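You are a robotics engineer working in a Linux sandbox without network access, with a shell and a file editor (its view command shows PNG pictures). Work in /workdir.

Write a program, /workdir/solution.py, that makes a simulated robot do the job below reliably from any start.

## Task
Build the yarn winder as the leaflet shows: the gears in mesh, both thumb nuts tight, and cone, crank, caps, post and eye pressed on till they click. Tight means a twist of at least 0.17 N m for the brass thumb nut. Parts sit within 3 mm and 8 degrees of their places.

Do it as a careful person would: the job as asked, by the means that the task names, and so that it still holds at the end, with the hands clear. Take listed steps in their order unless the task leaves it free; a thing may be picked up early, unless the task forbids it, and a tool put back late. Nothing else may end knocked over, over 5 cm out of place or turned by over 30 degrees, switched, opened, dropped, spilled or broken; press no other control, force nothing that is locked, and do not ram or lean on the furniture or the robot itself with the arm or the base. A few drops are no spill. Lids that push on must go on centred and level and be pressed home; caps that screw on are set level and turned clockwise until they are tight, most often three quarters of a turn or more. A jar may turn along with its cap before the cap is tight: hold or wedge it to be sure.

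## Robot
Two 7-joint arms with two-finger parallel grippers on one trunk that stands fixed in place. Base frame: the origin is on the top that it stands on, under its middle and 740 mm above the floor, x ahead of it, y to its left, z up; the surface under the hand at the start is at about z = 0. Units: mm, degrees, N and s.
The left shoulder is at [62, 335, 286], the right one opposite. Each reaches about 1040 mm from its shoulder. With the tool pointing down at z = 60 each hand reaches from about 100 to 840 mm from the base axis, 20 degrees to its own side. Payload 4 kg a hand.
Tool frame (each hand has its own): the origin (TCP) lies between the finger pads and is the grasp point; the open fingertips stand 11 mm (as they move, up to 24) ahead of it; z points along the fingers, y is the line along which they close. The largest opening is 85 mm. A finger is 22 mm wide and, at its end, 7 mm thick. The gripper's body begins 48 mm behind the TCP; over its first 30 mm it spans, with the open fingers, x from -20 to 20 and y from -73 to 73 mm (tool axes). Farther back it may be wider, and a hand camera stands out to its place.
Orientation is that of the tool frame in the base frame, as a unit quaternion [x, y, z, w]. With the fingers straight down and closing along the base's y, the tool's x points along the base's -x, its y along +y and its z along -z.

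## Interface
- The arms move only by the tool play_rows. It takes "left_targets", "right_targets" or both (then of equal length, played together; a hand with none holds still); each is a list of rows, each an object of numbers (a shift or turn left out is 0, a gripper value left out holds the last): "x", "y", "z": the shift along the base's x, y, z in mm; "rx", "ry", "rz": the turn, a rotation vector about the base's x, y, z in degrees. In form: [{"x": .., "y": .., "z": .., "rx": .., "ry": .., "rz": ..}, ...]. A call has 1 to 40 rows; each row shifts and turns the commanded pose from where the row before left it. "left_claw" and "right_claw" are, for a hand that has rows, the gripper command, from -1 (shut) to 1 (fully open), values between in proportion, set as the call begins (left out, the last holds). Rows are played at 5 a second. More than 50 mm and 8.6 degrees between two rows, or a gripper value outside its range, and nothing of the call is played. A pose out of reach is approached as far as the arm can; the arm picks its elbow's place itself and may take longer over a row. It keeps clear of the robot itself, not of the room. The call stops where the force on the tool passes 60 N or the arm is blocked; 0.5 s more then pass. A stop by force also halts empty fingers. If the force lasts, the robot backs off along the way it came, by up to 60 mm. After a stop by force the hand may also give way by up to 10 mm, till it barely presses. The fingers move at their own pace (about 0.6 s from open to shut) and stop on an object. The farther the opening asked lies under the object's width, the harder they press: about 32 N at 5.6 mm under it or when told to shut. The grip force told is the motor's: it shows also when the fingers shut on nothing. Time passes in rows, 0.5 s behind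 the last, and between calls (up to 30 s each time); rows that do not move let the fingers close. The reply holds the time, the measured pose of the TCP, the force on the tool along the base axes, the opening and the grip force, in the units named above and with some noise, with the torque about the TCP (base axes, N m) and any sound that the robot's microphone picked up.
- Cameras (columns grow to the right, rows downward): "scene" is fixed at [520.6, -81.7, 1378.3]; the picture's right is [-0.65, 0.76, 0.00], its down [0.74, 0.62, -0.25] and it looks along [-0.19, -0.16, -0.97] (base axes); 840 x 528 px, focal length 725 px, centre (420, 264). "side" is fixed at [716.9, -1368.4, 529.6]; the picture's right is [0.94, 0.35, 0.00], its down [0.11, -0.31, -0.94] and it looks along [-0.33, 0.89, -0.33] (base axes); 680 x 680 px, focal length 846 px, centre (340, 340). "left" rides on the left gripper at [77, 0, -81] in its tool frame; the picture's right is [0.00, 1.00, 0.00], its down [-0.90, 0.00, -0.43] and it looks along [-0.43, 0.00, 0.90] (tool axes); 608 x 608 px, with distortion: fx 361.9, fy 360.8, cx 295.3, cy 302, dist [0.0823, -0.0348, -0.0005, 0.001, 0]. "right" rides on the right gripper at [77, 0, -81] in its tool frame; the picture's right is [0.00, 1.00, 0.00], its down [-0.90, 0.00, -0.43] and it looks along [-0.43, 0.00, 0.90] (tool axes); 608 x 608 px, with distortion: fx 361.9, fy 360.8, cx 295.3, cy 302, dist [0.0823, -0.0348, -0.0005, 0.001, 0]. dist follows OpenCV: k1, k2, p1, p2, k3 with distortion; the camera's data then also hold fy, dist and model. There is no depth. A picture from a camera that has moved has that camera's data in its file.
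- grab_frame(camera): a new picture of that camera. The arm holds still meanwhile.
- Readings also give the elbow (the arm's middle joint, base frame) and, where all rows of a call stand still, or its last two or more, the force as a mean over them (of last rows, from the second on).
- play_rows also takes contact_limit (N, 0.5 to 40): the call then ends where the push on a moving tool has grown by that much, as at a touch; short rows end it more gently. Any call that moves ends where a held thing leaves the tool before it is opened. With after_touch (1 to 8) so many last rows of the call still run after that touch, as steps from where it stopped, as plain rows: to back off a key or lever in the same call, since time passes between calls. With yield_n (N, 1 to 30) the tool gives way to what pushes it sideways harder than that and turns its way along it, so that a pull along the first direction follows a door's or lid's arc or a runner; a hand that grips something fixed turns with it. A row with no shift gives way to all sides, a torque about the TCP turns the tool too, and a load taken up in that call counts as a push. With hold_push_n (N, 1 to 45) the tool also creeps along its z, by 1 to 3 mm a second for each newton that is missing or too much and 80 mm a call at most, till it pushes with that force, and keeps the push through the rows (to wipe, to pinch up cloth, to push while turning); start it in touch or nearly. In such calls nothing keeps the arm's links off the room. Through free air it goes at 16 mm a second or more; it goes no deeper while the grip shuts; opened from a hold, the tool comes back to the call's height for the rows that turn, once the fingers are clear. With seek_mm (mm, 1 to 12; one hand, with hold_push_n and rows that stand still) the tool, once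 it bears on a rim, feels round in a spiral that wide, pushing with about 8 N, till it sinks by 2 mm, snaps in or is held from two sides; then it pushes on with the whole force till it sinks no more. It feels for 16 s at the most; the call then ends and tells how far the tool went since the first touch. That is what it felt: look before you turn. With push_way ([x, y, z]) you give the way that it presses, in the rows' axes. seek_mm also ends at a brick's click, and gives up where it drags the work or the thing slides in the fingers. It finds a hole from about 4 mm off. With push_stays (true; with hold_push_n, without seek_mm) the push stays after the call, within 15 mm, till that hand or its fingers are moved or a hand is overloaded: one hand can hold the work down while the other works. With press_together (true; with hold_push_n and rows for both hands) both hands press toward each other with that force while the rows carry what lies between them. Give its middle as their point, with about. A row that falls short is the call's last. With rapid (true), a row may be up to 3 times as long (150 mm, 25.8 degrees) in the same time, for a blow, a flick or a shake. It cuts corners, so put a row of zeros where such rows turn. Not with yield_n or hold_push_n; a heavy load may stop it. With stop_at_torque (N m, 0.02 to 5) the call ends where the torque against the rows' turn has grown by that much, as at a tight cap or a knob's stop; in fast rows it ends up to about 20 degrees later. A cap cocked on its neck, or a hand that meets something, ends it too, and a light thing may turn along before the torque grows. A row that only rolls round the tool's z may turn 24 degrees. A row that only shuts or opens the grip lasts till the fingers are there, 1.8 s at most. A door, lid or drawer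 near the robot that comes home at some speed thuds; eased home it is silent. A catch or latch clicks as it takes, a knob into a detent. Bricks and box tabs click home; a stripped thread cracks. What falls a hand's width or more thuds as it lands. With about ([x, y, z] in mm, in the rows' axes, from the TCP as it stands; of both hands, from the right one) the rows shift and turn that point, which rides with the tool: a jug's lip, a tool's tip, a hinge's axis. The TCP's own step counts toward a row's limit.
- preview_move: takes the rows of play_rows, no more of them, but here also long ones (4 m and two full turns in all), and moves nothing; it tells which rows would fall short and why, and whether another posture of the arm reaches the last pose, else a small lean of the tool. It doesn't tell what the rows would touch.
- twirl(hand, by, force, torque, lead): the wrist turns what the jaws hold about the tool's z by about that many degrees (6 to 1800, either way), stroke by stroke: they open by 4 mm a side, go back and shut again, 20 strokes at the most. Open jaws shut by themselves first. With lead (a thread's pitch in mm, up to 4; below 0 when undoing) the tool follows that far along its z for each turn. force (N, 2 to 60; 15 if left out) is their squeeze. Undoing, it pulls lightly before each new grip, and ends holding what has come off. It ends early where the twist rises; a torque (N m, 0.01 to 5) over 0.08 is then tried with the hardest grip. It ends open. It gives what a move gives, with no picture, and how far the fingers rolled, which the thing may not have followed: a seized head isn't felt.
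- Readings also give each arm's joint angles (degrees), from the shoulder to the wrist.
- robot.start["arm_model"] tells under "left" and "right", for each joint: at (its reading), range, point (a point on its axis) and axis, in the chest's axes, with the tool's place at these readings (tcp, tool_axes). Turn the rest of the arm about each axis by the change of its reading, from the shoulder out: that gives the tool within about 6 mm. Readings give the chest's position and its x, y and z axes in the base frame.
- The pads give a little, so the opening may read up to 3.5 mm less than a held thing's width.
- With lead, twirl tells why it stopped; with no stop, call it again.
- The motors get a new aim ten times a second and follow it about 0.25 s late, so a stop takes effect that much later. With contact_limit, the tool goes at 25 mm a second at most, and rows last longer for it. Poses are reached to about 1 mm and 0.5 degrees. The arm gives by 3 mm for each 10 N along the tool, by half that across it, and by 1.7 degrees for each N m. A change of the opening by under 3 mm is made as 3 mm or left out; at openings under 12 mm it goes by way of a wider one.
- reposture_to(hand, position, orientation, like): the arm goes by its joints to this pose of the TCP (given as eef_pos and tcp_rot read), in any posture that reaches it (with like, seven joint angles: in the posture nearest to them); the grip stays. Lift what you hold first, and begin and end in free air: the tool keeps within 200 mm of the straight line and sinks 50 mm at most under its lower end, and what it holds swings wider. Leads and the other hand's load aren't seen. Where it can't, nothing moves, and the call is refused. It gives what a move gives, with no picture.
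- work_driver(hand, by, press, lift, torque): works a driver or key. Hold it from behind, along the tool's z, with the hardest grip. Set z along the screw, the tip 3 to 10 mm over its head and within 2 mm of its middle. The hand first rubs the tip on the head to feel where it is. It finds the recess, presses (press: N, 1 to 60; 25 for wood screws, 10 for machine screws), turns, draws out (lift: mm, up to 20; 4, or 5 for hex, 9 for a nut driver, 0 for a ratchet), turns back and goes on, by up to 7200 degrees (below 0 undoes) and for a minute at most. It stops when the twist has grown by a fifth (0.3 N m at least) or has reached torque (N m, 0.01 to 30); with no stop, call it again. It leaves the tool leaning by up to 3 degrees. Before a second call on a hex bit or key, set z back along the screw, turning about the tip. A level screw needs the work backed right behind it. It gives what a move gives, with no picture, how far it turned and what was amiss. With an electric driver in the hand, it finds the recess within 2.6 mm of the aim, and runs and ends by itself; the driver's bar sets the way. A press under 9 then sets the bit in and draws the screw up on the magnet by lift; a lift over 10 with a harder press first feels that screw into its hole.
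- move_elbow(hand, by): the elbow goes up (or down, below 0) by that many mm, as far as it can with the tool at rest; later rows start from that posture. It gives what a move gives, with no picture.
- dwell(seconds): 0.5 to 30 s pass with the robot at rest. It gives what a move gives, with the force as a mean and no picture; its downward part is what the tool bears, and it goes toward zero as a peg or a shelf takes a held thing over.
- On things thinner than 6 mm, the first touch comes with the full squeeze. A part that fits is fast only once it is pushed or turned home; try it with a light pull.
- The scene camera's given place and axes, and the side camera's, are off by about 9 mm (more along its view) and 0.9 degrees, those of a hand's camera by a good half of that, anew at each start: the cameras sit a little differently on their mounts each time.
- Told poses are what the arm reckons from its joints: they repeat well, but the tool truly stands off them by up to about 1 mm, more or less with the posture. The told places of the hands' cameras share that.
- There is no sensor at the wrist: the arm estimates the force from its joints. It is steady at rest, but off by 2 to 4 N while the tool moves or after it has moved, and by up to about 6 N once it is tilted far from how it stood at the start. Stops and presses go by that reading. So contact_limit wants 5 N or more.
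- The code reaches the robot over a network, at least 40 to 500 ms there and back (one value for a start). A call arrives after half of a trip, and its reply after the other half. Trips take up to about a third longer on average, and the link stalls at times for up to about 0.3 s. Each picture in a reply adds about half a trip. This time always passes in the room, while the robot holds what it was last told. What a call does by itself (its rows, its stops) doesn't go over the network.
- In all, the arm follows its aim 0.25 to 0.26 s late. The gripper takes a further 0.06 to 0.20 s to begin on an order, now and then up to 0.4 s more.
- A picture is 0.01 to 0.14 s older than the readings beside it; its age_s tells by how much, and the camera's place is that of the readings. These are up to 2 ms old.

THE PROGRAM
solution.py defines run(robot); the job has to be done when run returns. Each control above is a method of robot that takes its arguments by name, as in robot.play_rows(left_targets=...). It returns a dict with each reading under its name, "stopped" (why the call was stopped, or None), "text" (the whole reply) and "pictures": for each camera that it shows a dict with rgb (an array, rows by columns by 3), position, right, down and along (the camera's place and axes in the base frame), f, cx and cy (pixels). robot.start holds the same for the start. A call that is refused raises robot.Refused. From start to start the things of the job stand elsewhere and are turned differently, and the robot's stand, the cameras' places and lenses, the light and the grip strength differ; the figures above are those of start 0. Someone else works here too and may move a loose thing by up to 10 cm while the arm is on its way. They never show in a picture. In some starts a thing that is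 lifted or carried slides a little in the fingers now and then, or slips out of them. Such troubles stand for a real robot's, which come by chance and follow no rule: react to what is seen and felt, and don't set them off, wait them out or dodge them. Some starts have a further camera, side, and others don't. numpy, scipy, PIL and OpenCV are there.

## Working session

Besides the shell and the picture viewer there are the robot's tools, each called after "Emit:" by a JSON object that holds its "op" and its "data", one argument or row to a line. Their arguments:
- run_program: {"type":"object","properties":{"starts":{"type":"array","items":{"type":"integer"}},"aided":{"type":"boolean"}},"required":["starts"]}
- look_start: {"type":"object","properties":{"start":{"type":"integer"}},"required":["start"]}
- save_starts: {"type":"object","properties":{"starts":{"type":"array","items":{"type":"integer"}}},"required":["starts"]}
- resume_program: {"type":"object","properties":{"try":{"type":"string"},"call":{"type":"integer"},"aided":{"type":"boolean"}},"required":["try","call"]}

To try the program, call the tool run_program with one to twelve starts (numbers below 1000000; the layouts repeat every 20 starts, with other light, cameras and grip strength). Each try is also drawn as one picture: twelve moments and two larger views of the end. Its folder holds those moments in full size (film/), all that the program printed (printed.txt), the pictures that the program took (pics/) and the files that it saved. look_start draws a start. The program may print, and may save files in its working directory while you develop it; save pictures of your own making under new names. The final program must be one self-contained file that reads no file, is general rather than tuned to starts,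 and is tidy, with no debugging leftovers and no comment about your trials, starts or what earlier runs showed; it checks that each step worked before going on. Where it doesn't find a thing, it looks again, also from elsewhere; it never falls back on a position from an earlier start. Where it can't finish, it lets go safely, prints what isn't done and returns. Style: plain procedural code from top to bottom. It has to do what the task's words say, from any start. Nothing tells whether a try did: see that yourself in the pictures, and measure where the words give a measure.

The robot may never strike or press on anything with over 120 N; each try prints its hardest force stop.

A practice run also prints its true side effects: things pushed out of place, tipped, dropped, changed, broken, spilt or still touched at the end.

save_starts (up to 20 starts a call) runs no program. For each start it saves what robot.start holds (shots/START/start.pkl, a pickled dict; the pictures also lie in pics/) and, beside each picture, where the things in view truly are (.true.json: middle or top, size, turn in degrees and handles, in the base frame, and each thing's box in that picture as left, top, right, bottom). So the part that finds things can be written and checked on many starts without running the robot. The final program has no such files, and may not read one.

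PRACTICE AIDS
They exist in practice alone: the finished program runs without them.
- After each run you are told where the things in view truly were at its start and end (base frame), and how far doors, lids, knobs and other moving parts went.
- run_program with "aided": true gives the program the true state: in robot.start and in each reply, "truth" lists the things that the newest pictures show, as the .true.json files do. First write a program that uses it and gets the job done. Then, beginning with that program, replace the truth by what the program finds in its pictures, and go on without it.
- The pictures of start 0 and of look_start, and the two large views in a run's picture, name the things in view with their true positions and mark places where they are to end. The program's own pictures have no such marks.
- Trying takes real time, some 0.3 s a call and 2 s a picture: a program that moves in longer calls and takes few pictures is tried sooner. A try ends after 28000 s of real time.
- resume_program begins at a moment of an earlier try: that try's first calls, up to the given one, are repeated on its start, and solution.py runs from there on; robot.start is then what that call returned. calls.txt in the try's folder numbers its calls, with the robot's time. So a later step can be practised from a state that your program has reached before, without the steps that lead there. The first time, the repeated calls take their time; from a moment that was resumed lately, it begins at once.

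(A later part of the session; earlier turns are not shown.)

```bash
cd /workdir; cat src/e_motion.py
```

```text
# ---------------------------------------------------------------- moving

HEIGHTS = (110, 150, 200, 250, 310, 380)
STYLES = ((0, 0), (1, 1), (2, 2), (3, 2), (2, 3), (4, 4))
PARKING = ((430, 340, 0), (300, 430, 0), (210, 560, -15))


def listen(reply):
    world.click_heard |= any(sound in reply["text"].partition("heard:")[2] for sound in ("snap", "click"))


def command(control, **arguments):
    """Calls a control of the robot and keeps its readings. Returns why it stopped early, or None."""
    world.now = getattr(world.robot, control)(**arguments)
    world.calls += 1; note_call(control, arguments)  #D
    listen(world.now)
    for h in HANDS if len(world.things) > 4 and not control == "preview_move" else []:  #D
        if link_room(h, joints(h)) < 5 and world.calls % 1 == 0 and vars(world).get("lr") != round(link_room(h, joints(h))): world.lr = round(link_room(h, joints(h))); log("LINKS", h, world.lr, joints(h))  #D
    if world.now["stopped"] and "as much as was asked" not in world.now["stopped"] and "amount asked" not in world.now["stopped"] and "bears again" not in world.now["stopped"]: log("   stopped:", control, world.now["stopped"])  #D
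    if "sound" in world.now["text"] or "heard" in world.now["text"]: log("   SOUND", said())  #D
    for thing in world.things:
        if thing.hand:
            thing.T = tool(thing.hand) @ thing.in_hand
            if opening(thing.hand) < 0.6 * thing.width:
                lose(thing)
                raise Setback(f"the {thing.kind} slipped out of the fingers")
    return world.now["stopped"]


def lose(part):
    """Takes a part off the map and notes where to begin the search for it."""
    world.things, world.last_seen = all_but(part), part.T[:3, 3]


def held_by(hand):
    return next((thing for thing in world.things if thing.hand == hand), None)


def as_rows(steps):
    return [dict(zip(("x", "y", "z", "rx", "ry", "rz"), map(float, step))) for step in steps]


def play(hand, steps, width=None, **options):
    """Plays steps of the tool, with the jaws told to go to a width. Returns why it stopped early, or None."""
    if width is not None:
        options[hand + "_claw"] = float(np.clip(width / 42.5 - 1, -1, 1))
    for i in range(0, len(steps), 40):
        stopped = command("play_rows", **{hand + "_targets": as_rows(steps[i:i + 40])}, **options)
        if stopped:
            return stopped
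    return None


def still(count):
    return [np.zeros(6)] * count


def steps_along(start, poses, pace):
    """The fewest allowed steps through a dense list of poses."""
    steps, reached, previous = [], start, start
    for T in poses:
        step = step_between(reached, T)
        if norm(step[:3]) > pace or norm(step[3:]) > 8.3:
            steps.append(step_between(reached, previous))
            reached = previous
        previous = T
    return steps + [step_between(reached, previous)]


def go_straight(hand, goal, width=None, pace=30, **options):
    start = tool(hand)
    poses = [start] + line(start, goal, pace, 8)
    return play(hand, [step_between(a, b) for a, b in zip(poses, poses[1:])], width, **options)


def set_jaws(hand, width):
    play(hand, still(1), width)


def room_at(hand, T, cloud, width):
    """How much room the hand and its load have at pose T."""
    boxes, load = hand_boxes(width), held_by(hand)
    room = min(clearance(boxes, T, cloud), above_table(boxes, T) + 3)
    if load:
        boxes, at = part_boxes(load.kind), T @ load.in_hand
        room = min(room, clearance(boxes, at, cloud), above_table(boxes, at) + 3)
    return room


def joint_path(hand, q1, q2):
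    count = int(np.abs(q2 - q1).sum() / 2) + 2
    Q = np.linspace(q1, q2, count)
    return Q, list(forward(world.arms[hand], Q)[2])


def over(hand, T, height, style):
    """A pose at a height over T. From style 1 on the fingers point down; the later styles draw the hand in."""
    outward = (T[:3, 3] - world.arms[hand].shoulder) * (1, 1, 0)
    least, most = ((0, 2000), (0, 2000), (320, 520), (320, 330), (200, 210))[style]
    shift = unit(outward) * (np.clip(norm(outward), least, most) - norm(outward))
    turn = unit(np.cross(T[:3, 2], (0, 0, -1))) * (180 - lean(T)) * (style > 0)
    return stepped(T, np.r_[shift[:2], max(height - T[2, 3], 0), turn])


def posture_from(hand, q, T, bounded=False):
    """The posture that grows out of q on a short way to pose T, or None where a joint's end prevents that."""
    arm, Q = world.arms[hand], q[None]
    for between in line(forward(arm, Q)[2][0], T, 120, 30):
        Q, exact = converge(arm, Q, between, bounded)
    return Q[0] if exact[0] and joint_room(arm, Q).min() > -4 and abs(Q[0, 6] - q[6]) < 180 else None


def is_free(hand, poses, cloud, width):
    """Whether a path keeps its distance from all things; near its ends it may be as close as they are."""
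    ends = [(T, room_at(hand, T, cloud, width)) for T in (poses[0], poses[-1])]
    for T in poses[2::2]:
        needed = min([18] + [room - 2 + 0.1 * norm(T[:2, 3] - end[:2, 3]) for end, room in ends])
        if room_at(hand, T, cloud, width) < needed:
            return False
    return True


def headroom(T, width):
    """How close the hand comes to what stands tall on its way straight up from pose T."""
    return min(clearance(hand_boxes(width), raised(T, height), world.tall) for height in (60, 120, 190, 260))


def in_the_open(hand, T, cloud, width):
    """Pose T, or where something overhangs it, a pose beside it from which the way up is free."""
    def is_open(T):
        return headroom(T, width) >= 24 and is_free(hand, [T] + line(T, raised(T, 150), 8), cloud, width)

    if not is_open(T):
        for distance, way in itertools.product((30, 70, 130, 200), range(0, 360, 45)):
            aside = pose(apply(spin(way), (distance, 0, distance / 4))) @ T
            if (room_at(hand, aside, cloud, width) >= 12 and is_open(aside) and len(postures(hand, aside))
                    and is_free(hand, [T] + line(T, aside, 10), cloud, width)):
                return aside
    return T


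def arms_apart(hand, q):
    return cdist(links(hand, q)[2:], links(other_hand(hand), joints(other_hand(hand)))).min()


def kept_low(hand, poses, cloud, width):
    """The same way with a load, but no higher than is needed to pass over things."""
    poses = poses[:-1:2] + poses[-1:]
    heights = np.array([T[2, 3] for T in poses])
    needed, least = heights.copy(), heights[[0, -1]].min()
    for i in range(1, len(poses) - 1):
        while needed[i] > least and room_at(hand, raised(poses[i], needed[i] - 10 - heights[i]), cloud, width) > 25:
            needed[i] -= 10
    way = np.cumsum([0] + [norm(step_between(a, b) * (1, 1, 0, 1, 1, 1)) for a, b in zip(poses, poses[1:])])
    needed = np.clip(np.max(needed - 1.5 * np.abs(way[:, None] - way), axis=1), least, heights)
    poses = [raised(T, change) for T, change in zip(poses, needed - heights)]
    return [T for a, b in zip(poses, poses[1:]) for T in line(a, b, 10, 2)]


def routes(hand, goal, cloud, width):
    """Yields ways to the goal as lists of legs: out, up, across with the joints turning evenly, down and in."""
    start, arm, tried = tool(hand), world.arms[hand], []
    step = step_between(start, goal)
    if norm(step[:3]) < 200 and norm(step[3:]) < 50:
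        yield [line(start, goal, 10, 2)]
    outside = [in_the_open(hand, T, cloud, width) for T in (start, goal)]
    low, high = sorted(min(T[2, 3], 400) for T in outside)
    heights = [high] + sorted((z for z in HEIGHTS if z > low and abs(z - high) > 15), key=lambda z: (z < high, abs(z - high)))
    for styles, height in itertools.product(STYLES, heights):
        ends = np.array([over(hand, T, height, style) for T, style in zip(outside, styles)])
        if any(np.abs(ends - earlier).max() < 0.05 for earlier in tried):
            continue
        tried.append(ends)
        up, down = line(outside[0], ends[0], 10, 2), line(ends[1], outside[1], 10, 2)
        if not is_free(hand, [start] + up[::2] + down[::-2] + [goal], cloud, width):
            continue
        first, last = posture_from(hand, joints(hand), ends[0], True), postures(hand, ends[1])
        if first is None or not len(last):
            continue
        for q in last[np.argsort(strain(arm, last) + 0.3 * np.abs(last - first).sum(axis=1))][:2]:
            Q, across = joint_path(hand, first, q)
            final = posture_from(hand, q, goal)
            if final is None:
                continue
            gap = min(130, arms_apart(hand, joints(hand)) - 10, arms_apart(hand, final) - 10)
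            room = min(0, link_room(hand, joints(hand)) - 5)
            if all(link_room(hand, between) > room and arms_apart(hand, between) > gap for between in Q[::10]):
                across = [raised(T, max(height - T[2, 3], 0)) for T in across[1:-1]] + [ends[1]]
                out, back_in = line(start, outside[0], 10, 2), line(outside[1], goal, 10, 2)
                if held_by(hand):
                    yield [out, kept_low(hand, out[-1:] + up + across + down, cloud, width), back_in]
                yield [out, up, across, down, back_in]


def is_in_reach(hand, steps):
    """Asks the robot whether it can follow the steps."""
    poses = list(itertools.accumulate(steps, stepped, initial=tool(hand)))
    poses = [poses[i] for i in np.unique(np.linspace(0, len(steps), 41).round().astype(int))]
    rows = as_rows([step_between(a, b) for a, b in zip(poses, poses[1:])])
    text = world.robot.preview_move(**{hand + "_targets": rows})["text"]
    world.calls += 1  #D
    if "short" in text: log("   preview:", text[:300])  #D
    return "short" not in text


def is_at(hand, goal):
    step = step_between(tool(hand), goal)
    return norm(step[:3]) < 5 and norm(step[3:]) < 3


def swivel(hand, q):
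    """By what angle the elbow has swung away from its highest place."""
    shoulder, elbow, wrist = links(hand, q)[[0, 5, 11]]
    hinge, level = (unit(np.cross(wrist - shoulder, way)) for way in (elbow - shoulder, (0, 0, 1)))
    return np.degrees(np.arccos(np.clip(hinge @ level, -1, 1)))


def allowed_swivel(hand, q):
    return 30 if link_room(hand, q) > 70 else 10


def raise_elbow(hand):
    if swivel(hand, joints(hand)) > 0.7 * allowed_swivel(hand, joints(hand)):
        before = joints(hand), swivel(hand, joints(hand)), tool(hand)  #D
        command("move_elbow", hand=hand, by=200)
        log("   elbow", hand, before[0].round(), round(before[1]), "to", joints(hand).round(), round(swivel(hand, joints(hand))), step_between(before[2], tool(hand)))  #D


def safe_steps(hand, steps, least_room):
    """How many steps can be played before the elbow has sunk to one side or comes too near something.

    The arm follows steps with the least motion of its joints.
    """
    Q, T, at_first = joints(hand)[None], tool(hand), swivel(hand, joints(hand))
    for count, step in enumerate(steps):
        T = stepped(T, step)
        Q = converge(world.arms[hand], Q, T, True)[0]
        allowed = allowed_swivel(hand, Q[0])
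        strays = 2 <= count < len(steps) - 2 and swivel(hand, Q[0]) > max(allowed, at_first + allowed / 2)
        if strays or link_room(hand, Q[0]) < least_room:
            return count
    return len(steps)


def play_route(hand, steps, width):
    """Plays a way through the air, with halts to bring the elbow up again."""
    least_room = min(link_room(hand, joints(hand)) - 5, -8)
    while steps:
        count = safe_steps(hand, steps, least_room)
        if not count: log("   halted", hand, joints(hand).round(), link_room(hand, joints(hand)))  #D
        if not count or play(hand, steps[:count], width):
            return
        steps = steps[count:]
        if steps:
            raise_elbow(hand)


def follow_route(hand, goal, width):
    raise_elbow(hand)
    cloud, widest, tries = obstacles(), max(opening(hand), width or 0), 0
    for legs in routes(hand, goal, cloud, widest):
        if not is_free(hand, [tool(hand)] + [T for leg in legs for T in leg], cloud, widest):
            continue
        steps, start = [], tool(hand)
        for leg in legs:
            if norm(step_between(start, leg[-1])) > 0.01 or len(leg) > 1:
                steps += steps_along(start, leg, 28 if held_by(hand) else 45) + still(1)
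            start = leg[-1]
        if not steps:
            return True
        if is_in_reach(hand, steps):
            world.vain_plans = 0
            play_route(hand, steps, width)
            return is_at(hand, goal)
        tries += 1
        if tries == 8:
            break
    world.vain_plans += 1
    if world.vain_plans > 150:
        world.vain_plans = 0
        raise DeadEnd("the arms find no way")
    return False


def reposture(hand, T, q):
    """Has the robot take the arm to pose T by its joints. Tells whether it did."""
    log("   reposture", hand, joints(hand).round(), q.round())  #D
    try:
        return not command("reposture_to", hand=hand, position=T[:3, 3].tolist(), like=q.tolist(),
                           orientation=Rotation.from_matrix(T[:3, :3]).as_quat().tolist())
    except world.robot.Refused as e:
        log("   refused", e)  #D
        return False


def change_posture(hand):
    """Takes the arm back into its easiest posture, high up and well off the wall."""
    foot, high = world.arms[hand].shoulder * (1, 1, 0), over(hand, tool(hand), 380, 1)
    azimuths = sorted(range(-84, 85, 14), key=lambda azimuth: abs(azimuth - heading(high[:3, 3] - foot)))
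    homes = [pose(foot) @ spin(azimuth) @ pointing((420, 0, 380), 180) for azimuth in azimuths]
    homes = [(home, easiest_posture(hand, home)) for home in homes if off_wall(home[:3, 3]) >= 320]
    for home, q in [(home, q) for home, q in homes if q is not None and arms_apart(hand, q) >= 200][:5]:
        lifted = raised(tool(hand), 380 - tool(hand)[2, 3])
        starts = [home, pose(home[:3, 3] - high[:3, 3]) @ high] + [lifted] * int(off_wall(lifted[:3, 3]) >= 320)
        if any(follow_route(hand, T, None) for T in starts):
            if np.abs(joints(hand) - q).max() < 20 or reposture(hand, home, q):
                return True
    return False


def travel(hand, goal, width=None):
    """Takes the tool to a pose in free air. Tells whether it got there."""
    q = easiest_posture(hand, goal)
    if q is None:
        return False
    world.last_hand = hand
    make_way(other_hand(hand), np.vstack([links(hand, between) for between in np.linspace(joints(hand), q, 5)]))
    if follow_route(hand, goal, width):
        room, best_room = joint_room(world.arms[hand], np.array([joints(hand), q])).min(axis=1)
        if np.abs(joints(hand) - q).max() > 45: log("   posture", hand, joints(hand).round(), q.round())  #D
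        if room > min(best_room - 8, 6):
            return True
    return change_posture(hand) and follow_route(hand, goal, width) or is_at(hand, goal)


def make_way(hand, points):
    """Parks an idle arm if it is near the points that the other arm is about to pass."""
    def distance(q):
        return cdist(links(hand, q)[2:], points).min()

    now = distance(joints(hand))
    if now > 250:
        return
    shoulder, cloud, choices = world.arms[hand].shoulder, obstacles(), []
    for azimuth, (radius, height, tilt) in itertools.product(range(-80, 121, 20), PARKING):
        T = pose(shoulder * (1, 1, 0)) @ spin(azimuth * np.sign(shoulder[1])) @ pointing((radius, 0, height), 180, tilt)
        q = easiest_posture(hand, T)
        if q is not None and distance(q) > now + 20 and room_at(hand, T, cloud, 85) >= 25:
            choices.append((min(distance(q), 330) + 0.1 * (radius - abs(azimuth - 80)), T))
    for _, T in sorted(choices, key=lambda choice: -choice[0])[:8]:
        if follow_route(hand, T, None):
            return
```

```bash
cd /workdir; cat src/f_find.py src/f_parts.py
```

```text
# ---------------------------------------------------------------- finding the base and the room

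def purple(view):
    return (view.lab[..., 1] - view.lab[..., 2] > 30) & (view.clear > 0)


def spot_base(view):
    """Lays the base's outline over the purple that a view shows. Returns how well it is filled, and its pose."""
    ground = np.stack(np.meshgrid(np.arange(-100, 900, 4), np.arange(-800, 800, 4), [12]), axis=-1)[:, :, 0]
    pixels = project(view, ground)
    cover = sample(np.float32(purple(view)), pixels) * in_sight(view, pixels)
    patch = np.stack(np.meshgrid(np.arange(-136, 137, 4), np.arange(-136, 137, 4), [0]), axis=-1)[:, :, 0]
    best = (0, 0, (0, 0))
    for yaw in range(-180, 0, 3):
        outside = np.max(np.abs(apply(spin(-yaw), patch)[..., :2]) - (110, 40), axis=-1)
        kernel = (outside <= 0) * 1.0 - (np.abs(outside - 14) < 6)
        fill = cv2.filter2D(np.float32(cover), -1, np.float32(kernel / np.sum(outside <= 0)))
        best = max(best, (fill.max(), yaw, np.unravel_index(fill.argmax(), fill.shape)))
    return best[0], pose(ground[best[2]] * (1, 1, 0)) @ spin(best[1])


def find_base():
    """The rough pose of the base. Where the arms hide it, they draw back and all cameras look."""
    best = spot_base(world.first_views["scene"])
    for radius, yaw in ((330, 180), (330, 90), (330, 270), (480, 180)):
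        if best[0] > 0.75:
            break
        for hand in HANDS:
            foot = world.arms[hand].shoulder * (1, 1, 0)
            follow_route(hand, pose(foot) @ spin(heading(tool(hand)[:3, 3] - foot)) @ pointing((radius, 0, 380), yaw), None)
        best = max([best] + [spot_base(photograph(name)) for name in ("scene", *HANDS)], key=lambda found: found[0])
    log("base spotted", best[0], fmt(best[1]))  #D
    if best[0] < 0.45:
        raise Setback("the base was not found")
    return best[1]


def lay_out_room():
    """Places the wall, and for now the leaflet, by the base."""
    world.room = world.base.T
    world.wall = np.r_[-world.room[:3, 1], world.room[:3, 1] @ world.room[:3, 3] + 340]
    world.leaflet.T = world.room @ pose((0, 160, 0))
    note_room()


def view_from(hand, T):
    """A stand-in for the view that a hand's camera would have at tool pose T."""
    first = world.first_views[hand]
    return Record(**{**vars(first), "told": T @ inv(first.tool) @ first.told})


def look_down(target, height, worth, hands=HANDS):
    """Takes a picture of a place, from the viewpoint at a height over it that is worth most. None if there is no way."""
    cloud, options = obstacles(), []
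    for hand, yaw, tilt in itertools.product(hands, range(0, 360, 30), (20, 0, -25, -45)):
        T = pointing((0, 0, target[2] + height), yaw, tilt)
        T = pose(target - on_level(view_from(hand, T), [(304, 225)], target[2])[0]) @ T
        cost = effort(hand, [T, raised(T, 50)], 85, cloud, 25) + 30 * (hand != world.last_hand)
        if cost < np.inf:
            options.append((worth(view_from(hand, T)) * np.exp(-cost / 250), hand, T))
    for _, hand, T in sorted(options, key=lambda option: -option[0])[:4]:
        if travel(hand, T, 85):
            return photograph(hand)
    return None


def fit_base(views, spread):
    """Fits the base and the camera's mount together, first by colour and then by edges. Returns the score."""
    for view in views:
        view.outline = cv2.GaussianBlur(np.float32(purple(view)) * 60, (0, 0), 1)[..., None]
    start = world.base.T
    spread = (spread, spread, 0.1, 0, 0, spread / 4)
    T = fit_thing(world.base, views, spread, reaches=(30, 20, 12, 8, 4), calibrate=True, layer="outline")[0]
    world.base.T, score = fit_thing(world.base, views, spread, T, reaches=(4, 3, 2, 1.5, 1.5), calibrate=True)
    log("fit base", views[0].name, len(views), step_between(start, world.base.T), world.mounts[views[0].name], "%.2f" % score)  #D
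    return score


def novelty(view, earlier_views):
    return min([norm(step_between(view.told, earlier.told)[3:]) for earlier in earlier_views] + [110])


def calibrate(hand, base_known):
    """Finds how a hand's camera sits on its mount, from views of the base taken from different sides."""
    views = []

    def worth(view):
        corners = in_sight(view, project(view, apply(world.base.T, SHAPES["base"].hulls[0])), 25)
        return (0.05 + corners.mean()) * novelty(view, views)

    for count in range(6):
        view = look_down(world.base.T[:3, 3], 135, worth, [hand])
        if view is None:
            break
        fill, T = spot_base(view)
        log("calib view", hand, fmt(view.tool), "fill %.2f" % fill, step_between(world.base.T, T))  #D
        if fill > 0.75 and norm(T[:3, 3] - world.base.T[:3, 3]) > 35:
            views, base_known = [], False
        if fill > 0.75 and not base_known:
            world.base.T = T
        views.append(view)
        if len(views) >= 3:
            world.mounts.pop(hand, None)
            if fit_base(views, 0.3 if base_known else 10) > 0.4:
                for v in views: keep("calib", v, None, 304, 1)  #D
                return views
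    raise Setback(f"the {hand} camera could not be checked on the base")


def find_leaflet(views):
    """Tries the leaflet's outline and panels at all likely places, and fits the best."""
    scores, start = 0, world.room @ pose((0, 165, 0))
    shifts = np.array(list(itertools.product(range(-72, 73, 4), range(-32, 33, 4), [0])))
    for view in views:
        points = visible_edges(view, [Record(kind="leaflet", T=start)], [])[0][::4]
        light = view.lab[..., 0]
        lines = np.minimum(np.hypot(cv2.Sobel(light, -1, 1, 0), cv2.Sobel(light, -1, 0, 1)), 25) * view.clear
        lines = cv2.GaussianBlur(lines, (0, 0), 1.5) - cv2.GaussianBlur(lines, (0, 0), 6)
        if len(points):
            pixels = [project(view, apply(start @ spin(yaw) @ inv(start), points) + shifts[:, None] @ start[:3, :3].T)
                      for yaw in range(-4, 5)]
            scores = scores + np.array([np.sum(sample(lines, p) * in_sight(view, p), axis=1) for p in pixels])
    yaw, shift = np.unravel_index(np.argmax(scores), np.shape(scores))
    start = start @ pose(shifts[shift], (0, 0, yaw - 4))
    world.leaflet.T, score = fit_thing(world.leaflet, views, (4, 4, 0.1, 0, 0, 1), start, reaches=(4, 2, 1.5))
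    log("leaflet", fmt(inv(world.room) @ start), fmt(inv(world.room) @ world.leaflet.T), "%.2f" % score)  #D
    note_room()


def set_up(robot):
    """Gets to know the arms, the cameras and the room. Returns the pictures taken on the way."""
    vars(world).update(robot=robot, now=robot.start, mounts={}, things=[], barred=[], click_heard=False, last_hand=None,
                       last_seen=None, setbacks=0, winder_lost=False, wall=np.array([-1, 0, 0, 2000]), built={},
                       backdrop=np.nan, vain_plans=0)
    world.calls, world.shots = 0, []  #D
    world.arms = {hand: read_arm(robot.start, hand) for hand in HANDS}
    world.first_views = {name: make_view(name, robot.start["pictures"][name]) for name in ("scene", *HANDS)}
    add_thing("pole", np.eye(4))
    for hand in HANDS:
        add_thing("foot", pose(world.arms[hand].shoulder * (1, 1, 0)))
    note_room()
    world.base = world.built["base"] = add_thing("base", find_base())
    world.leaflet = add_thing("leaflet", np.eye(4))
    lay_out_room()
    first, second = sorted(HANDS, key=lambda hand: abs(norm(world.arms[hand].shoulder - world.base.T[:3, 3]) - 520))
    views = calibrate(first, False)
    lay_out_room()
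    views += calibrate(second, True)
    find_leaflet(views)
    return views
# ---------------------------------------------------------------- finding the parts

COLOURS = {"bush": "brass", "nut": "brass", "pinion": "blue", "platter": "blue", "drive gear": "green",
           "green cap": "green", "eye": "green", "crank": "purple", "spacer": "black", "end cap": "black",
           "double gear": "white", "cone": "white", "grip": "white", "bridge": "grey", "post": "grey"}
TINTS = {"purple": 1, "blue": 2, "green": 3, "brass": 4}
HIDDEN_TURNS = {"pinion": range(-72, 73, 36), "double gear": range(-90, 90, 9), "drive gear": range(-80, 81, 20),
                "post": range(-45, 45, 15), "bridge": (0, 180)}
OTHER_TILTS = {"bush": [180], "nut": [180], "platter": [135, 180], "drive gear": [35], "double gear": [180],
               "green cap": [180], "end cap": [135, 180], "crank": [180]}
TABLE = np.stack(np.meshgrid(np.arange(-625, 576, 25), np.arange(-400, 326, 25), [6]), axis=-1)[:, :, 0]


def lying(kind, roll=0, tilt=90):
    """The pose in which a part comes to rest when it is tipped so that its side at heading roll rises."""
    shape, T = SHAPES[kind], pose(turn=(0, -tilt, 0)) @ spin(-roll)
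    for _ in range(3):
        hull = cv2.convexHull(np.float32(apply(T, shape.corners)[:, [0, 2]]))[:, 0]
        after = np.roll(hull, -1, axis=0)
        weight_at = apply(T, shape.centroid)[0]
        under = (hull[:, 0] <= weight_at) != (after[:, 0] <= weight_at)
        run = (after - hull)[under][np.argmin((hull + after)[under, 1])]
        T = pose(turn=(0, wrap(heading(run), 180), 0)) @ T
    return raised(T, -apply(T, shape.corners)[:, 2].min())


@functools.cache
def attitudes(kind):
    """The ways in which a part may rest on the table."""
    if kind == "bridge":
        return [np.eye(4), pose((0, 0, 12))]
    on_a_side = [lying(kind, roll) for roll in {"crank": (97.4, -97.4), "eye": (0, 90)}.get(kind, (0,))]
    return [np.eye(4)] + on_a_side + [lying(kind, 0, tilt) for tilt in OTHER_TILTS.get(kind, ())]


def is_round(kind, T):
    return kind not in (*HIDDEN_TURNS, "crank", "eye") and abs(T[2, 2]) > 0.97


def unlike_ground(tone, usable, outside, tolerance):
    """Which pixels are unlike the ground around them. outside: how far each lies beyond that sort of ground."""
    sure = usable & (outside < -25)
    if sure.sum() < 400:
        return np.ones_like(sure)
    usual = ground = np.median(tone[sure], axis=0)
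    for slack in (2.2, 1.2, 1):
        alike = usable & (outside < 40) & (norm((tone - ground) / tolerance, axis=2) < slack)
        sums = np.dstack([tone * alike[..., None], np.float32(alike)])
        sums = cv2.resize(sums, None, fx=1 / 8, fy=1 / 8, interpolation=cv2.INTER_AREA)
        sums = cv2.resize(cv2.GaussianBlur(sums, (0, 0), 3.5), tone.shape[1::-1])
        ground = (sums[..., :3] + 0.003 * usual) / (sums[..., 3:] + 0.003)
    return (outside >= 40) | (norm((tone - ground) / tolerance, axis=2) > 1)


def is_loose(thing):
    return thing.kind in COLOURS and not thing.hand and all(thing is not built for built in world.built.values())


def loose_parts(kind=None):
    return [thing for thing in world.things if is_loose(thing) and kind in (None, thing.kind)]


def beside(view, things):
    """Which pixels of a view are well clear of these things."""
    hulls = [apply(thing.T, hull) for thing in things for hull in SHAPES[thing.kind].hulls]
    image = paint(view, np.ones_like(view.clear), hulls, 0) if hulls else np.ones_like(view.clear)
    return cv2.erode(image, np.ones((9, 9)), borderValue=0) > 0


def blank_out(view, things):
    """Leaves known things out of the search in a view."""
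    view.open &= beside(view, things)
    view.masks = {colour: mask * view.open for colour, mask in view.masks.items()}


def tint_of(kind):
    return TINTS.get(COLOURS.get(kind), 0) if kind != "base" else TINTS["purple"]


def tone_of(rgb, window):
    """A smoothed picture as lightness, warmth and greenness."""
    smooth = cv2.GaussianBlur(np.float32(cv2.medianBlur(rgb, window)), (0, 0), 0.7)
    return np.log(smooth + 8) @ np.float32([[1 / 3, 1, -0.5], [1 / 3, 0, 1], [1 / 3, -1, -0.5]])


def tints(tone):
    warm, green = tone[..., 1], tone[..., 2]
    conditions = [green < -0.15, warm < -0.35, green - warm / 2 > 0.12, (warm > 0.6) | (green > 0.12)]
    return np.uint8(np.select(conditions, list(TINTS.values())))


def sort_pixels(view, anywhere=False):
    """Notes where a view may show loose parts, and what stands out from the table there, by colour.

    With anywhere, the winder and the far ends of the table count too.
    """
    tone = tone_of(view.rgb, 5)
    light, warm, view.tint = tone[..., 0], tone[..., 1], tints(tone)
    coarse = np.stack(np.meshgrid(*[np.arange(3.5, size, 8) for size in view.size]), axis=-1)
    ground = apply(inv(world.room), on_level(view, coarse, 0)).reshape(*coarse.shape[:2], 3)
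    x, y, _ = cv2.split(cv2.resize(ground, view.size))
    built = [*world.built.values(), Record(kind="pins", T=world.base.T)]
    table, free = (view.clear > 0) & (y < 370) & beside(view, all_but(*loose_parts(), *built)), beside(view, built)
    view.open = table & free & (np.abs(x) < 580) & (y > -420) & (y < 350)
    off_mat = np.maximum(np.abs(x) - 400, np.abs(y) - 150)
    odd = unlike_ground(tone, view.open, off_mat, (0.25, 0.05, 0.05))
    odd &= unlike_ground(tone, view.open & (warm > 0.21), -off_mat, (0.3, 0.15, 0.07))
    odd |= cv2.dilate(np.uint8(free), np.ones((17, 17))) == 0
    for tint in range(5) if anywhere else ():
        view.open |= table & (view.tint == tint) & beside(view, [thing for thing in built if tint_of(thing.kind) == tint])
    plain = view.tint == 0
    masks = {"white": plain & (light > 4.3), "grey": plain, "black": plain & (light < 4.85)}
    masks.update({colour: view.tint == tint for colour, tint in TINTS.items()})
    masks["brass"] |= plain & (light > 5.35)
    view.masks = {colour: cv2.morphologyEx(np.uint8(view.open & odd & mask), cv2.MORPH_OPEN, np.ones((3, 3)))
                  for colour, mask in masks.items()}


def match_outline(view, kind, T, reach):
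    """Slides a part's outline over the pixels of its colour. Returns the best fit, the share in sight and the pose."""
    shape = SHAPES[kind]
    pixels = project(view, apply(T, shape.corners))
    corner = np.floor(pixels.min(axis=0)).astype(int) - 8
    size = (pixels.max(axis=0) + 9 - corner).astype(int)
    if size.max() > 700 or np.any(corner > view.size) or np.any(corner + size < 0):
        return 0, 0, T
    inside = paint(view, np.zeros(size[::-1], np.uint8), [apply(T, hull) for hull in shape.hulls], 1, corner)
    ring = cv2.dilate(inside, np.ones((12, 12))) - cv2.dilate(inside, np.ones((4, 4)))
    shifts = np.linspace(-reach, reach, min(reach + 1, 13)).round().astype(int)
    shares = []
    for zone in (inside, ring):
        rows, columns = np.unravel_index(np.resize(np.flatnonzero(zone), 1 + zone.sum())[::1 + zone.sum() // 150], zone.shape)
        at = (np.clip(rows + corner[1] + shifts[:, None, None], 0, view.size[1] - 1),
              np.clip(columns + corner[0] + shifts[:, None], 0, view.size[0] - 1))
        shares += [view.masks[COLOURS[kind]][at].mean(axis=2), view.open[at].mean(axis=2) + 0.01]
    fit, share = shares[0] / shares[1] - shares[2] / shares[3], shares[1]
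    row, column = np.unravel_index(np.argmax(fit * np.sqrt(share)), fit.shape)
    middle = apply(T, shape.middle)
    moved = on_level(view, project(view, middle) + shifts[[column, row]], middle[2])[0]
    return fit[row, column], share[row, column], pose(moved - middle) @ T


def turned_about_middle(kind, T, angle):
    middle = apply(T, SHAPES[kind].middle)
    return pose(middle) @ spin(angle) @ pose(-middle) @ T


def not_below_table(kind, T):
    return raised(T, max(-apply(T, SHAPES[kind].corners)[:, 2].min(), 0))


def settle(kind, T, views, reaches=(6, 3, 2, 1.5)):
    """Fits a part that rests on the table to the edges in the views. Returns its pose and the score."""
    spread = (3, 3, 0.3, 0, 0, 0 if is_round(kind, T) else 8)
    frame = pose(apply(T, SHAPES[kind].middle))
    motion, score = fit_edges([Record(kind=kind, T=T)], views, spread, reaches, frame, all_but(*loose_parts()))
    return motion @ T, score


def settle_at_any_turn(kind, T, views):
    """The same, for parts whose outline says little about the way they are turned, or how far off the slim post is."""
    T, score = settle(kind, T, views)
    if kind not in HIDDEN_TURNS or abs(T[2, 2]) < 0.97:
        return T, score
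    away = unit((T[:3, 3] - views[0].told[:3, 3]) * (1, 1, 0))
    shifts, reaches = ((-6, 0, 6), (8, 5, 3, 2, 1.5)) if kind == "post" else ((0,), (3, 2, 1.5))
    starts = [pose(away * shift) @ turned_about_middle(kind, T, angle) for shift in shifts for angle in HIDDEN_TURNS[kind]]
    return max([settle(kind, start, views, reaches) for start in starts], key=lambda fit: fit[1])


def floor_at(view, pixel):
    """The height of what a part seen at this pixel would lie on: the bridge, the base or the table."""
    for name, floor in (("bridge", 54), ("base", 14)):
        if name in world.built:
            place = apply(inv(world.built[name].T), on_level(view, pixel, floor + 7)[0])
            if np.all(np.abs(place[:2]) < SHAPES[name].corners[:, :2].max(axis=0)):
                return floor
    return 0


def guesses(view, kind, least_fit=0.5):
    """Yields the poses in which a part of this kind would explain a patch of its colour, and how well."""
    shape = SHAPES[kind]
    _, _, patches, centres = cv2.connectedComponentsWithStats(view.masks[COLOURS[kind]])
    for (_, _, width, height, area), centre in zip(patches[1:], centres[1:]):
        scale = view.lens[0, 0] / norm(on_level(view, centre, 10)[0] - camera(view)[:3, 3])
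        extents = np.sort(np.ptp(shape.corners, axis=0)) * scale
        if scale < 0.55 or not 0.3 * extents[0] * extents[1] < area < 10 * extents[1] * extents[2]:
            continue
        for attitude in attitudes(kind):
            attitude = raised(attitude, floor_at(view, centre))
            middle = apply(attitude, shape.middle)
            T = pose(on_level(view, centre, middle[2])[0] - middle) @ attitude
            any_turn = is_round(kind, T) or kind in HIDDEN_TURNS and kind != "bridge" and abs(T[2, 2]) > 0.97
            reach = int(max(width, height) // 3 + 3)
            for turns in ([0], [0]) if any_turn else (range(0, 360, 24), (-8, 0, 8), (-3, 0, 3)):
                matches = [match_outline(view, kind, turned_about_middle(kind, T, turn), reach) for turn in turns]
                fit, share, T = max(matches, key=lambda match: match[0] * np.sqrt(match[1]))
                reach = max(reach // 3, 3)
            if fit > least_fit and share > least_fit + 0.05:
                yield T, fit


def weigh(guess, view):
    """Adds what a view says for or against a guess, weighted by how well it shows that place."""
    fit, share, T = match_outline(view, guess.kind, guess.T, 4)
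    distance = norm(guess.T[:3, 3] - camera(view)[:3, 3])
    if share > 0.5 and distance < 650:
        weight = (share * min(330 / distance, 1.2)) ** 2
        guess.evidence += weight * fit * max(settle(guess.kind, start, [view], (3, 2, 1.5))[1] for start in (T, guess.T)) if fit > 0.3 else 0
        guess.weight += weight
        guess.views += [view] * int(fit > 0.3)
    usual = lean(guess.T) < 10 or guess.kind in ("cone", "crank", "eye")
    guess.rank = guess.evidence / (guess.weight + 0.3) * (1 if usual else 0.6)


def missing_kinds():
    kinds = [step.kind for step in STEPS]
    return [kind for kind in COLOURS if kinds.count(kind) > sum(thing.kind == kind for thing in world.things)]


def overlap(first, second):
    clouds = [apply(thing.T, SHAPES[thing.kind].cloud) for thing in (first, second)]
    return cdist(*clouds).min() < 2.5 or norm(clouds[0].mean(axis=0) - clouds[1].mean(axis=0)) < 15


def add_guesses(pool, view, views):
    """Weighs the guesses so far against a new view, and adds those that it suggests."""
    sort_pixels(view)
    blank_out(view, loose_parts())
    views.append(view)
    for guess in pool:
        weigh(guess, view)
    for kind in missing_kinds():
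        for T, _ in guesses(view, kind):
            T, score = settle(kind, T, [view])
            if score > 0.2 or kind in HIDDEN_TURNS and score > 0.1:
                pool.append(Record(kind=kind, T=settle_at_any_turn(kind, T, [view])[0], evidence=0, weight=0, views=[]))
                for each in views:
                    weigh(pool[-1], each)


def accept_guesses(pool, views, least_rank):
    """Puts the parts on the map that are sure enough. Returns the guesses that are still open."""
    undecided = []
    for guess in sorted(pool, key=lambda guess: -guess.rank):
        if guess.rank < 0.08 or guess.kind not in missing_kinds() or any(overlap(guess, part) for part in loose_parts()):
            continue
        rivals = [other.rank for other in pool if other.kind != guess.kind and norm(other.T[:2, 3] - guess.T[:2, 3]) < 20]
        needed = least_rank * (0.75 if COLOURS[guess.kind] == "grey" else 1.3 if is_round(guess.kind, guess.T) else 1)
        if guess.rank < max(needed, 1.25 * max(rivals, default=0)):
            undecided.append(guess)
            continue
        nearest = sorted(guess.views, key=lambda view: norm(guess.T[:3, 3] - view.told[:3, 3]))[:3]
        new = [add_thing(guess.kind, settle_at_any_turn(guess.kind, guess.T, nearest)[0])]
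        log("found", guess.kind, fmt(new[0].T), "rank %.2f weight %.1f" % (guess.rank, guess.weight))  #D
        if guess.kind == "bridge" and guess.T[2, 3] > 6:
            new.append(add_thing("rest", raised(new[0].T, -new[0].T[2, 3])))
        for view in views:
            blank_out(view, new)
    return undecided


def shown(view):
    """How well a view shows each place of the table, from 0 to 1."""
    points, eye = apply(world.room, TABLE.reshape(-1, 3)), camera(view)[:3, 3]
    quality = np.clip((700 - norm(points - eye, axis=1)) / 300, 0, 1) * in_sight(view, project(view, points), 25)
    for thing in world.things:
        if SHAPES[thing.kind].radius > 150:
            back, index = inv(thing.T), np.flatnonzero(quality)
            quality[index[hidden(SHAPES[thing.kind], apply(back, eye), apply(back, points[index]))]] = 0
    return quality.reshape(TABLE.shape[:2])


def around(point, radius):
    """Weights for the places of the table, which fall off with the distance from a point."""
    return np.exp(-(norm(TABLE - apply(inv(world.room), point * (1, 1, 0)), axis=2) / radius) ** 2)


def likely_places():
    x, y = TABLE[..., 0], TABLE[..., 1]
    weights = np.clip((540 - np.abs(x)) / 80, 0.1, 1) * np.clip((380 - np.abs(y + 40)) / 80, 0.1, 1)
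    for thing in world.things:
        if thing.kind in ("pole", "foot"):
            weights *= around(thing.T[:3, 3], 70) < 0.4
    return weights * ((np.abs(x) > 200) | (y < 170))


def look_where_wanted(wanted, height):
    """Takes a picture of the part of the table that is most wanted. Returns the place aimed at, and the view or None."""
    dense = cv2.GaussianBlur(wanted, (0, 0), 1 if height < 200 else 2.5, borderType=cv2.BORDER_CONSTANT)
    target = apply(world.room, TABLE[np.unravel_index(dense.argmax(), dense.shape)])
    return target, look_down(target, height, lambda view: np.sum(wanted * shown(view)))


def survey(first_views=()):
    """Looks over the table till all parts are on the map, with a closer look in between where a guess is in doubt."""
    wanted, pool, views, fresh = likely_places(), [], [], list(first_views)
    patience = np.ones_like(wanted)
    for count in range(24):
        for view in fresh:
            wanted *= 1 - 0.8 * shown(view)
            add_guesses(pool, view, views)
            pool = accept_guesses(pool, views, 0.5 if view is not fresh[-1] else 0.3 if count < 14 else 0.2)
        if not missing_kinds():
            break
        doubts = sum((guess.rank * around(guess.T[:3, 3], 35) * patience for guess in pool[:3]), 0 * wanted)
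        closer = count > 1 and count % 2 == 0 and doubts.max() > 0.13
        target, view = look_where_wanted(doubts, 160) if closer else look_where_wanted(wanted, 250)
        patience *= 1 - 0.6 * around(target, 60) * closer
        log("search", count, missing_kinds(), target.round(), [(g.kind, round(float(g.rank), 2)) for g in pool[:3]])  #D
        wanted *= 1 - 0.5 * around(target, 90)
        fresh = [view] if view else []


def look_at_loose_part(part, view):
    """Measures where a part stands, from close by, and notes the parts around it that are gone."""
    sort_pixels(view, True)
    for thing in loose_parts():
        fit, share, _ = match_outline(view, thing.kind, thing.T, 8)
        if thing is not part and world.setbacks < 2 and share > 0.9 and fit < 0.15 and norm(thing.T[:3, 3] - view.told[:3, 3]) < 300:
            log("gone?", thing.kind, fmt(thing.T), fit, share)  #D
            lose(thing)
    fit, share, shifted = match_outline(view, part.kind, part.T, 24)
    T, score = max([settle(part.kind, start, [view], (8, 5, 3, 2, 1.5)) for start in (part.T, shifted)], key=lambda fit: fit[1])
    T, score = settle_at_any_turn(part.kind, T, [view])
    log("look", part.kind, step_between(part.T, T), "fit %.2f share %.2f score %.2f" % (fit, share, score))  #D
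    if score < 0.2 or score < 0.35 and fit < 0.35:
        keep("miss_" + part.kind, view, part.T[:3, 3], 200, 2)  #D
        lose(part)
    part.T = not_below_table(part.kind, T)
    if world.last_seen is not None:
        raise Setback("a part is not where it was")
```

```bash
cd /workdir; cat src/f_refind.py; for f in /tmp/all_d/*.txt; do echo == $f; tail -4 $f; done
```

```text
# ---------------------------------------------------------------- finding a part again, however it lies

FLOORS = (0, 14, 54)
REVERSIBLE = ("spacer", "grip", "bridge")


def look_around(kind, point):
    """Pictures of a place from close by, from three sides."""
    views, probes = [], point + 9 * np.vstack([np.eye(3), -np.eye(3)[:2]])

    def worth(view):
        eye, seen = view.told[:3, 3], np.ones(len(probes), bool)
        for thing in world.things:
            seen &= ~hidden(SHAPES[thing.kind], apply(inv(thing.T), eye), apply(inv(thing.T), probes))
        ways = np.array([(0, 0, 1)] + [unit(earlier.told[:3, 3] - point) for earlier in views])
        return (seen.mean() + 0.05) * np.prod(norm(ways - unit(eye - point), axis=1) + 0.1)

    for _ in range(3):
        attempts = (look_down(point, height + SHAPES[kind].radius, worth) for height in (65, 105, 165))
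        views += itertools.islice(filter(None, attempts), 1)
    for view in views:
        sort_pixels(view, True)
        blank_out(view, loose_parts())
    return views


def colour_votes(kind, point, views):
    """How far the views agree that the places around a point have a part's colour. Returns a lookup and the best place."""
    shape = SHAPES[kind]
    cell = np.clip(shape.radius / 12, 1.5, 3.5)
    corner, size = point * (1, 1, 0) - (shape.radius + 45, shape.radius + 45, 0), 2 * shape.radius + 90
    grid = corner + np.stack(np.mgrid[:size:cell, :size:cell, :125:cell], axis=-1)
    votes = 0
    for view in views:
        against = 0.5 * view.open + 0.5 * (view.tint != tint_of(kind)) * view.clear
        image = cv2.GaussianBlur(np.float32(np.where(view.masks[COLOURS[kind]], 1, -against)), (0, 0), 1.5)
        pixels = project(view, grid)
        votes = votes + sample(image, pixels) * in_sight(view, pixels) / len(views)
    dense = gaussian_filter(votes, np.ptp(shape.corners, axis=0).min() / 4 / cell, mode="constant")
    dense *= np.exp(-(norm(grid - point, axis=-1) / (shape.radius + 70)) ** 2)
    votes = np.pad(gaussian_filter(votes, 0.7), 1, constant_values=-1)

    def lookup(points):
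        index = np.clip(((points - corner) / cell + 1.5).astype(int), 0, np.array(votes.shape) - 1)
        return votes[index[..., 0], index[..., 1], index[..., 2]]

    return lookup, grid[np.unravel_index(dense.argmax(), dense.shape)]


def rough_poses(kind, lookup, centre):
    """Moves and turns a swarm of poses into a part's colour. Returns the best that differ from each other."""
    shape = SHAPES[kind]
    probes = shape.cloud[::1 + len(shape.cloud) // 100] - shape.middle
    R = Rotation.random(500, random_state=0).as_matrix()
    places = centre + R[::-1, 0] * shape.radius / 4
    for size in np.geomspace(1, 0.08, 12):
        turns = Rotation.from_rotvec(0.4 * size * np.vstack([np.eye(3), -np.eye(3), np.zeros((7, 3))])).as_matrix()
        shifts = 0.3 * size * shape.radius * np.vstack([np.zeros((7, 3)), np.eye(3), -np.eye(3)])
        turned, shifted = turns @ R[:, None], places[:, None] + shifts
        fits = lookup(probes @ turned.swapaxes(2, 3) + shifted[:, :, None]).mean(axis=2)
        best = np.arange(len(R)), fits.argmax(axis=1)
        R, places, fits = turned[best], shifted[best], fits[best]
    chosen = []
    for i in np.argsort(-fits):
        T = pose(places[i], Rotation.from_matrix(R[i]).as_rotvec(degrees=True)) @ pose(-shape.middle)
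        if len(chosen) < 20 and all(difference(kind, T, other) > 0.35 for other in chosen):
            chosen.append(T)
    middle = pose(apply(chosen[0], shape.middle), (0, 0, heading(chosen[0][:3, 0])))
    return chosen + [middle @ pose(turn=(turn, 0, 0)) @ pose(-shape.middle) for turn in (0, 180)]


def telling_axes(kind):
    """The axes of a part whose directions tell how it lies."""
    return [0, 2] if kind in ("bridge", "crank", "eye") else [2]


def difference(kind, A, B):
    return max(np.abs(A - B)[:3, telling_axes(kind)].max(), norm(apply(A - B, SHAPES[kind].middle)) / 30)


def at_rest(kind, T):
    """The poses near T in which a part rests evenly on the table, the base or the bridge."""
    middle, axes, result = apply(T, SHAPES[kind].middle), telling_axes(kind), []
    for attitude, floor in itertools.product(attitudes(kind), FLOORS):
        (xx, xy), (yx, yy) = T[:2, axes] @ attitude[:2, axes].T
        even = raised(spin(heading((xx + yy, yx - xy))) @ attitude, floor)
        offset = middle - apply(even, SHAPES[kind].middle)
        if abs(offset[2]) < 7 and np.abs(even - T)[:3, axes].max() < 0.45:
            result.append(pose(offset * (1, 1, 0)) @ even)
    return result


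def variants(kind, T):
    """Poses that are easily mistaken for T: turned over, shifted, tipped."""
    shape = SHAPES[kind]
    middle, step = pose(shape.middle), 2 + shape.radius / 8
    changes = [pose((0, 0, z), (180, 0, 0)) for z in (-4, 0, 4)] + [pose(turn=(0, 180, 0)), spin(180)]
    changes += [pose(way * step) for way in np.vstack([np.eye(3), -np.eye(3)])]
    changes += [pose(turn=way * 250 / step / 3) for way in np.vstack([np.eye(3), -np.eye(3)])]
    return [T @ middle @ change @ inv(middle) for change in changes]


def rate_pose(kind, T, views, lookup, even):
    """A candidate and its merit: the length of edges that it explains, less where its colour or place is unlikely."""
    thing, cloud, others = Record(kind=kind, T=T), apply(T, SHAPES[kind].cloud), all_but(*loose_parts())
    lengths = np.array([visible_edges(view, [thing], others)[3].sum() for view in views])
    scores = np.array([fit_edges([thing], [view], (0.3, 0.3, 0.3, 0, 0, 0), (2, 1.5), others=others)[1] for view in views])
    low = cloud[:, 2].min()
    off = max(-low - 1, min(low - 1.5, abs(low - 14) - 1.5, cdist(cloud[::3], obstacles()).min() - 4), 0)
    thing.score, thing.colour = scores @ lengths / (lengths.sum() + 1), lookup(cloud).mean()
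    thing.merit = (thing.score - 0.15) * lengths.sum() * max(0.6 + thing.colour, 0.2) * (1.15 if even else 1 / (1 + off / 2))
    thing.even = even  #D
    return thing


def open_steps(kind):
    """The steps whose seats are ready for a part of this kind, and may have caught one as it fell."""
    return [step for step in STEPS if step.kind == kind and step.name not in world.built and step.on in world.built]


def best_pose(kind, point, views):
    """The pose, free in all directions, that explains the views best."""
    lookup, centre = colour_votes(kind, point, views)
    starts, fits, varied = rough_poses(kind, lookup, centre), [], []
    for start in [raised(seat_of(step), height) for step in open_steps(kind) for height in range(0, int(step.entry), 4)]:
        if norm(apply(start, SHAPES[kind].middle) - point) < 40:
            T = fit_thing(Record(kind=kind, T=start), views, (0.5, 0.5, 2, 0, 0, 10))[0]
            fits.append(rate_pose(kind, T, views, lookup, True))
    for _ in range(5):
        for start in starts:
            motion, score = fit_edges([Record(kind=kind, T=start)], views, (3, 3, 3, 10, 10, 10), (9, 6, 4, 2.5, 1.5),
                                      pose(apply(start, SHAPES[kind].middle)), all_but(*loose_parts()))
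            fits.append(rate_pose(kind, motion @ start, views, lookup, False))
            fits += [rate_pose(kind, settle(kind, even, views)[0], views, lookup, True) for even in at_rest(kind, fits[-1].T)]
        fits.sort(key=lambda fit: -fit.merit)
        new = [fit.T for fit in fits if all(difference(kind, fit.T, T) > 0.15 for T in varied)][:1]
        if fits[0].score > 0.45 and any(difference(kind, fits[0].T, T) < 0.15 for T in varied):
            break
        starts, varied = [start for T in new for start in variants(kind, T)], varied + new
    return fits[0]


def examine(suspect):
    """Takes a close look at a place. Notes how the part would lie there, and how sure that is."""
    views, shape = look_around(suspect.kind, suspect.point), SHAPES[suspect.kind]
    suspect.certainty = 0
    if len(views) > 1:
        fit = best_pose(suspect.kind, suspect.point, views)
        turn_over = 180 * (suspect.kind in REVERSIBLE and lean(fit.T) > 90)
        suspect.T = not_below_table(suspect.kind, fit.T @ pose(shape.middle, (turn_over, 0, 0)) @ pose(-shape.middle))
        suspect.certainty = fit.merit / shape.radius * (fit.score > (0.28 if fit.colour > 0.1 else 0.38) and fit.colour > -0.3)
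        log("examined", suspect.kind, suspect.point.round(), "promise %.2f" % suspect.promise, fmt(suspect.T), "score %.2f colour %.2f even %d certainty %.1f" % (fit.score, fit.colour, fit.even, suspect.certainty))  #D
        for i, view in enumerate(views): keep("exam%d_" % i + suspect.kind, view, apply(suspect.T, shape.middle), 60 + 2 * shape.radius, 200 / (60 + 2 * shape.radius), [suspect])  #D


def suspects_in(view):
    """Yields the places where a view may show a missing part."""
    sort_pixels(view, True)
    blank_out(view, loose_parts())
    for kind in missing_kinds():
        for T, fit in guesses(view, kind, 0.2):
            T, score = settle(kind, T, [view])
            point = apply(T, SHAPES[kind].middle)
            promise = fit * score * min(400 / norm(point - view.told[:3, 3]), 1) ** 2 * (1.5 if tint_of(kind) else 1)
            yield Record(kind=kind, point=point, promise=promise * is_on_table(point, 0))


def is_on_table(point, margin):
    x, y, _ = apply(inv(world.room), point)
    return -620 - margin < x < 560 + margin and -395 - margin < y < 340 + margin


def look_at_scene():
    """A picture of the fixed camera; it counts as clear where no arm is in the way."""
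    view = photograph("scene")
    ball = 100 * unit(np.array(list(itertools.product((-1, 0, 1), repeat=3))))
    for hand in HANDS:
        limbs = links(hand, joints(hand)).reshape(3, -1, 1, 3) + ball
        paint(view, view.clear, list(limbs.reshape(3, -1, 3)), 0)
    view.rec.joints = {h: joints(h) for h in HANDS}; view.rec.tag = ("scene", [(t.kind, t.T.copy(), t.hand) for t in world.things], dict(world.mounts))  #D
    view.tone = tone_of(view.rgb, 3)
    return view


def remember_scene():
    """Keeps how the table looks while no part is missing."""
    view = look_at_scene()
    world.backdrop = np.where(view.clear[..., None] > 0, view.tone, world.backdrop)


def suspects_in_scene():
    """Yields the places where something has turned up in the fixed camera's picture."""
    view, scale = look_at_scene(), np.float32((0.2, 0.12, 0.07))
    contrast, change = (view.tone - tone_of(view.rgb, 41)) / scale, (view.tone - world.backdrop) / scale
    news, change = norm(contrast, axis=2), norm(change, axis=2)
    fixed = [thing for thing in world.things if SHAPES[thing.kind].radius > 150]
    off_fixed = cv2.erode(np.uint8(beside(view, fixed)), np.ones((21, 21)))
    news = np.where(np.isnan(change), 0.3 * news * off_fixed, np.minimum(news, change))
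    news = cv2.GaussianBlur(np.float32(news * view.clear * beside(view, [world.base])), (0, 0), 1.8)
    for row, column in np.argwhere((news == cv2.dilate(news, np.ones((25, 25)))) & (news > 0.9)):
        point = on_level(view, (column, row), 10)[0]
        known = any(norm(apply(part.T, SHAPES[part.kind].middle) - point) < 45 for part in loose_parts())
        for kind in missing_kinds() if is_on_table(point, 60) and not known else ():
            shade = {"black": -1, "white": 1}.get(COLOURS[kind], 0) * contrast[row, column, 0]
            alike = tints(view.tone[row, column]) == tint_of(kind) and shade >= 0
            yield Record(kind=kind, point=point, promise=min(news[row, column], 3) * (0.2 if alike else 0.05))


def find_again():
    """Looks for the parts that are missing: first where one was last seen, then farther and farther out."""
    wanted, suspects, examined = likely_places(), [], []
    if world.last_seen is not None:
        wanted = 0.02 * wanted + (wanted > 0) * (0.2 * around(world.last_seen, 300) + around(world.last_seen, 110))
        for step in [step for kind in missing_kinds() for step in open_steps(kind)]:
            point = apply(seat_of(step), SHAPES[step.kind].middle)
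            suspects.append(Record(kind=step.kind, point=point, promise=0.1 + 0.22 * (norm((point - world.last_seen)[:2]) < 25)))
    world.last_seen = None
    for count in range(22):
        if not missing_kinds():
            return
        target, view = look_where_wanted(wanted, 250)
        log("search", count, missing_kinds(), target.round())  #D
        wanted *= (1 - 0.5 * around(target, 90)) * (1 - 0.8 * shown(view) if view else 1)
        suspects += suspects_in(view) if view else []
        suspects += suspects_in_scene() if 0 < count < 12 else []
        for suspect in sorted(suspects, key=lambda suspect: -suspect.promise):
            repeats = sum(done.kind == suspect.kind and norm(done.point - suspect.point) < 35 for done in examined)
            if (suspect.kind in missing_kinds() and suspect.promise > max(0.3 * 0.85 ** count, 0.06)
                    and repeats <= count // 10 and len(examined) < 2 + count // 2 + len(missing_kinds())):
                examine(suspect)
                examined.append(suspect)
                accept_examined([suspect], 2.5)
        accept_examined(examined, 2.5 if count < 5 else 1.5)


def accept_examined(examined, least_certainty):
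    for suspect in sorted(examined, key=lambda suspect: -suspect.certainty):
        if (suspect.certainty > least_certainty and suspect.kind in missing_kinds()
                and not any(overlap(suspect, part) for part in loose_parts(suspect.kind))):
            add_thing(suspect.kind, suspect.T)


== /tmp/all_d/12.txt
== /tmp/all_d/19.txt
```

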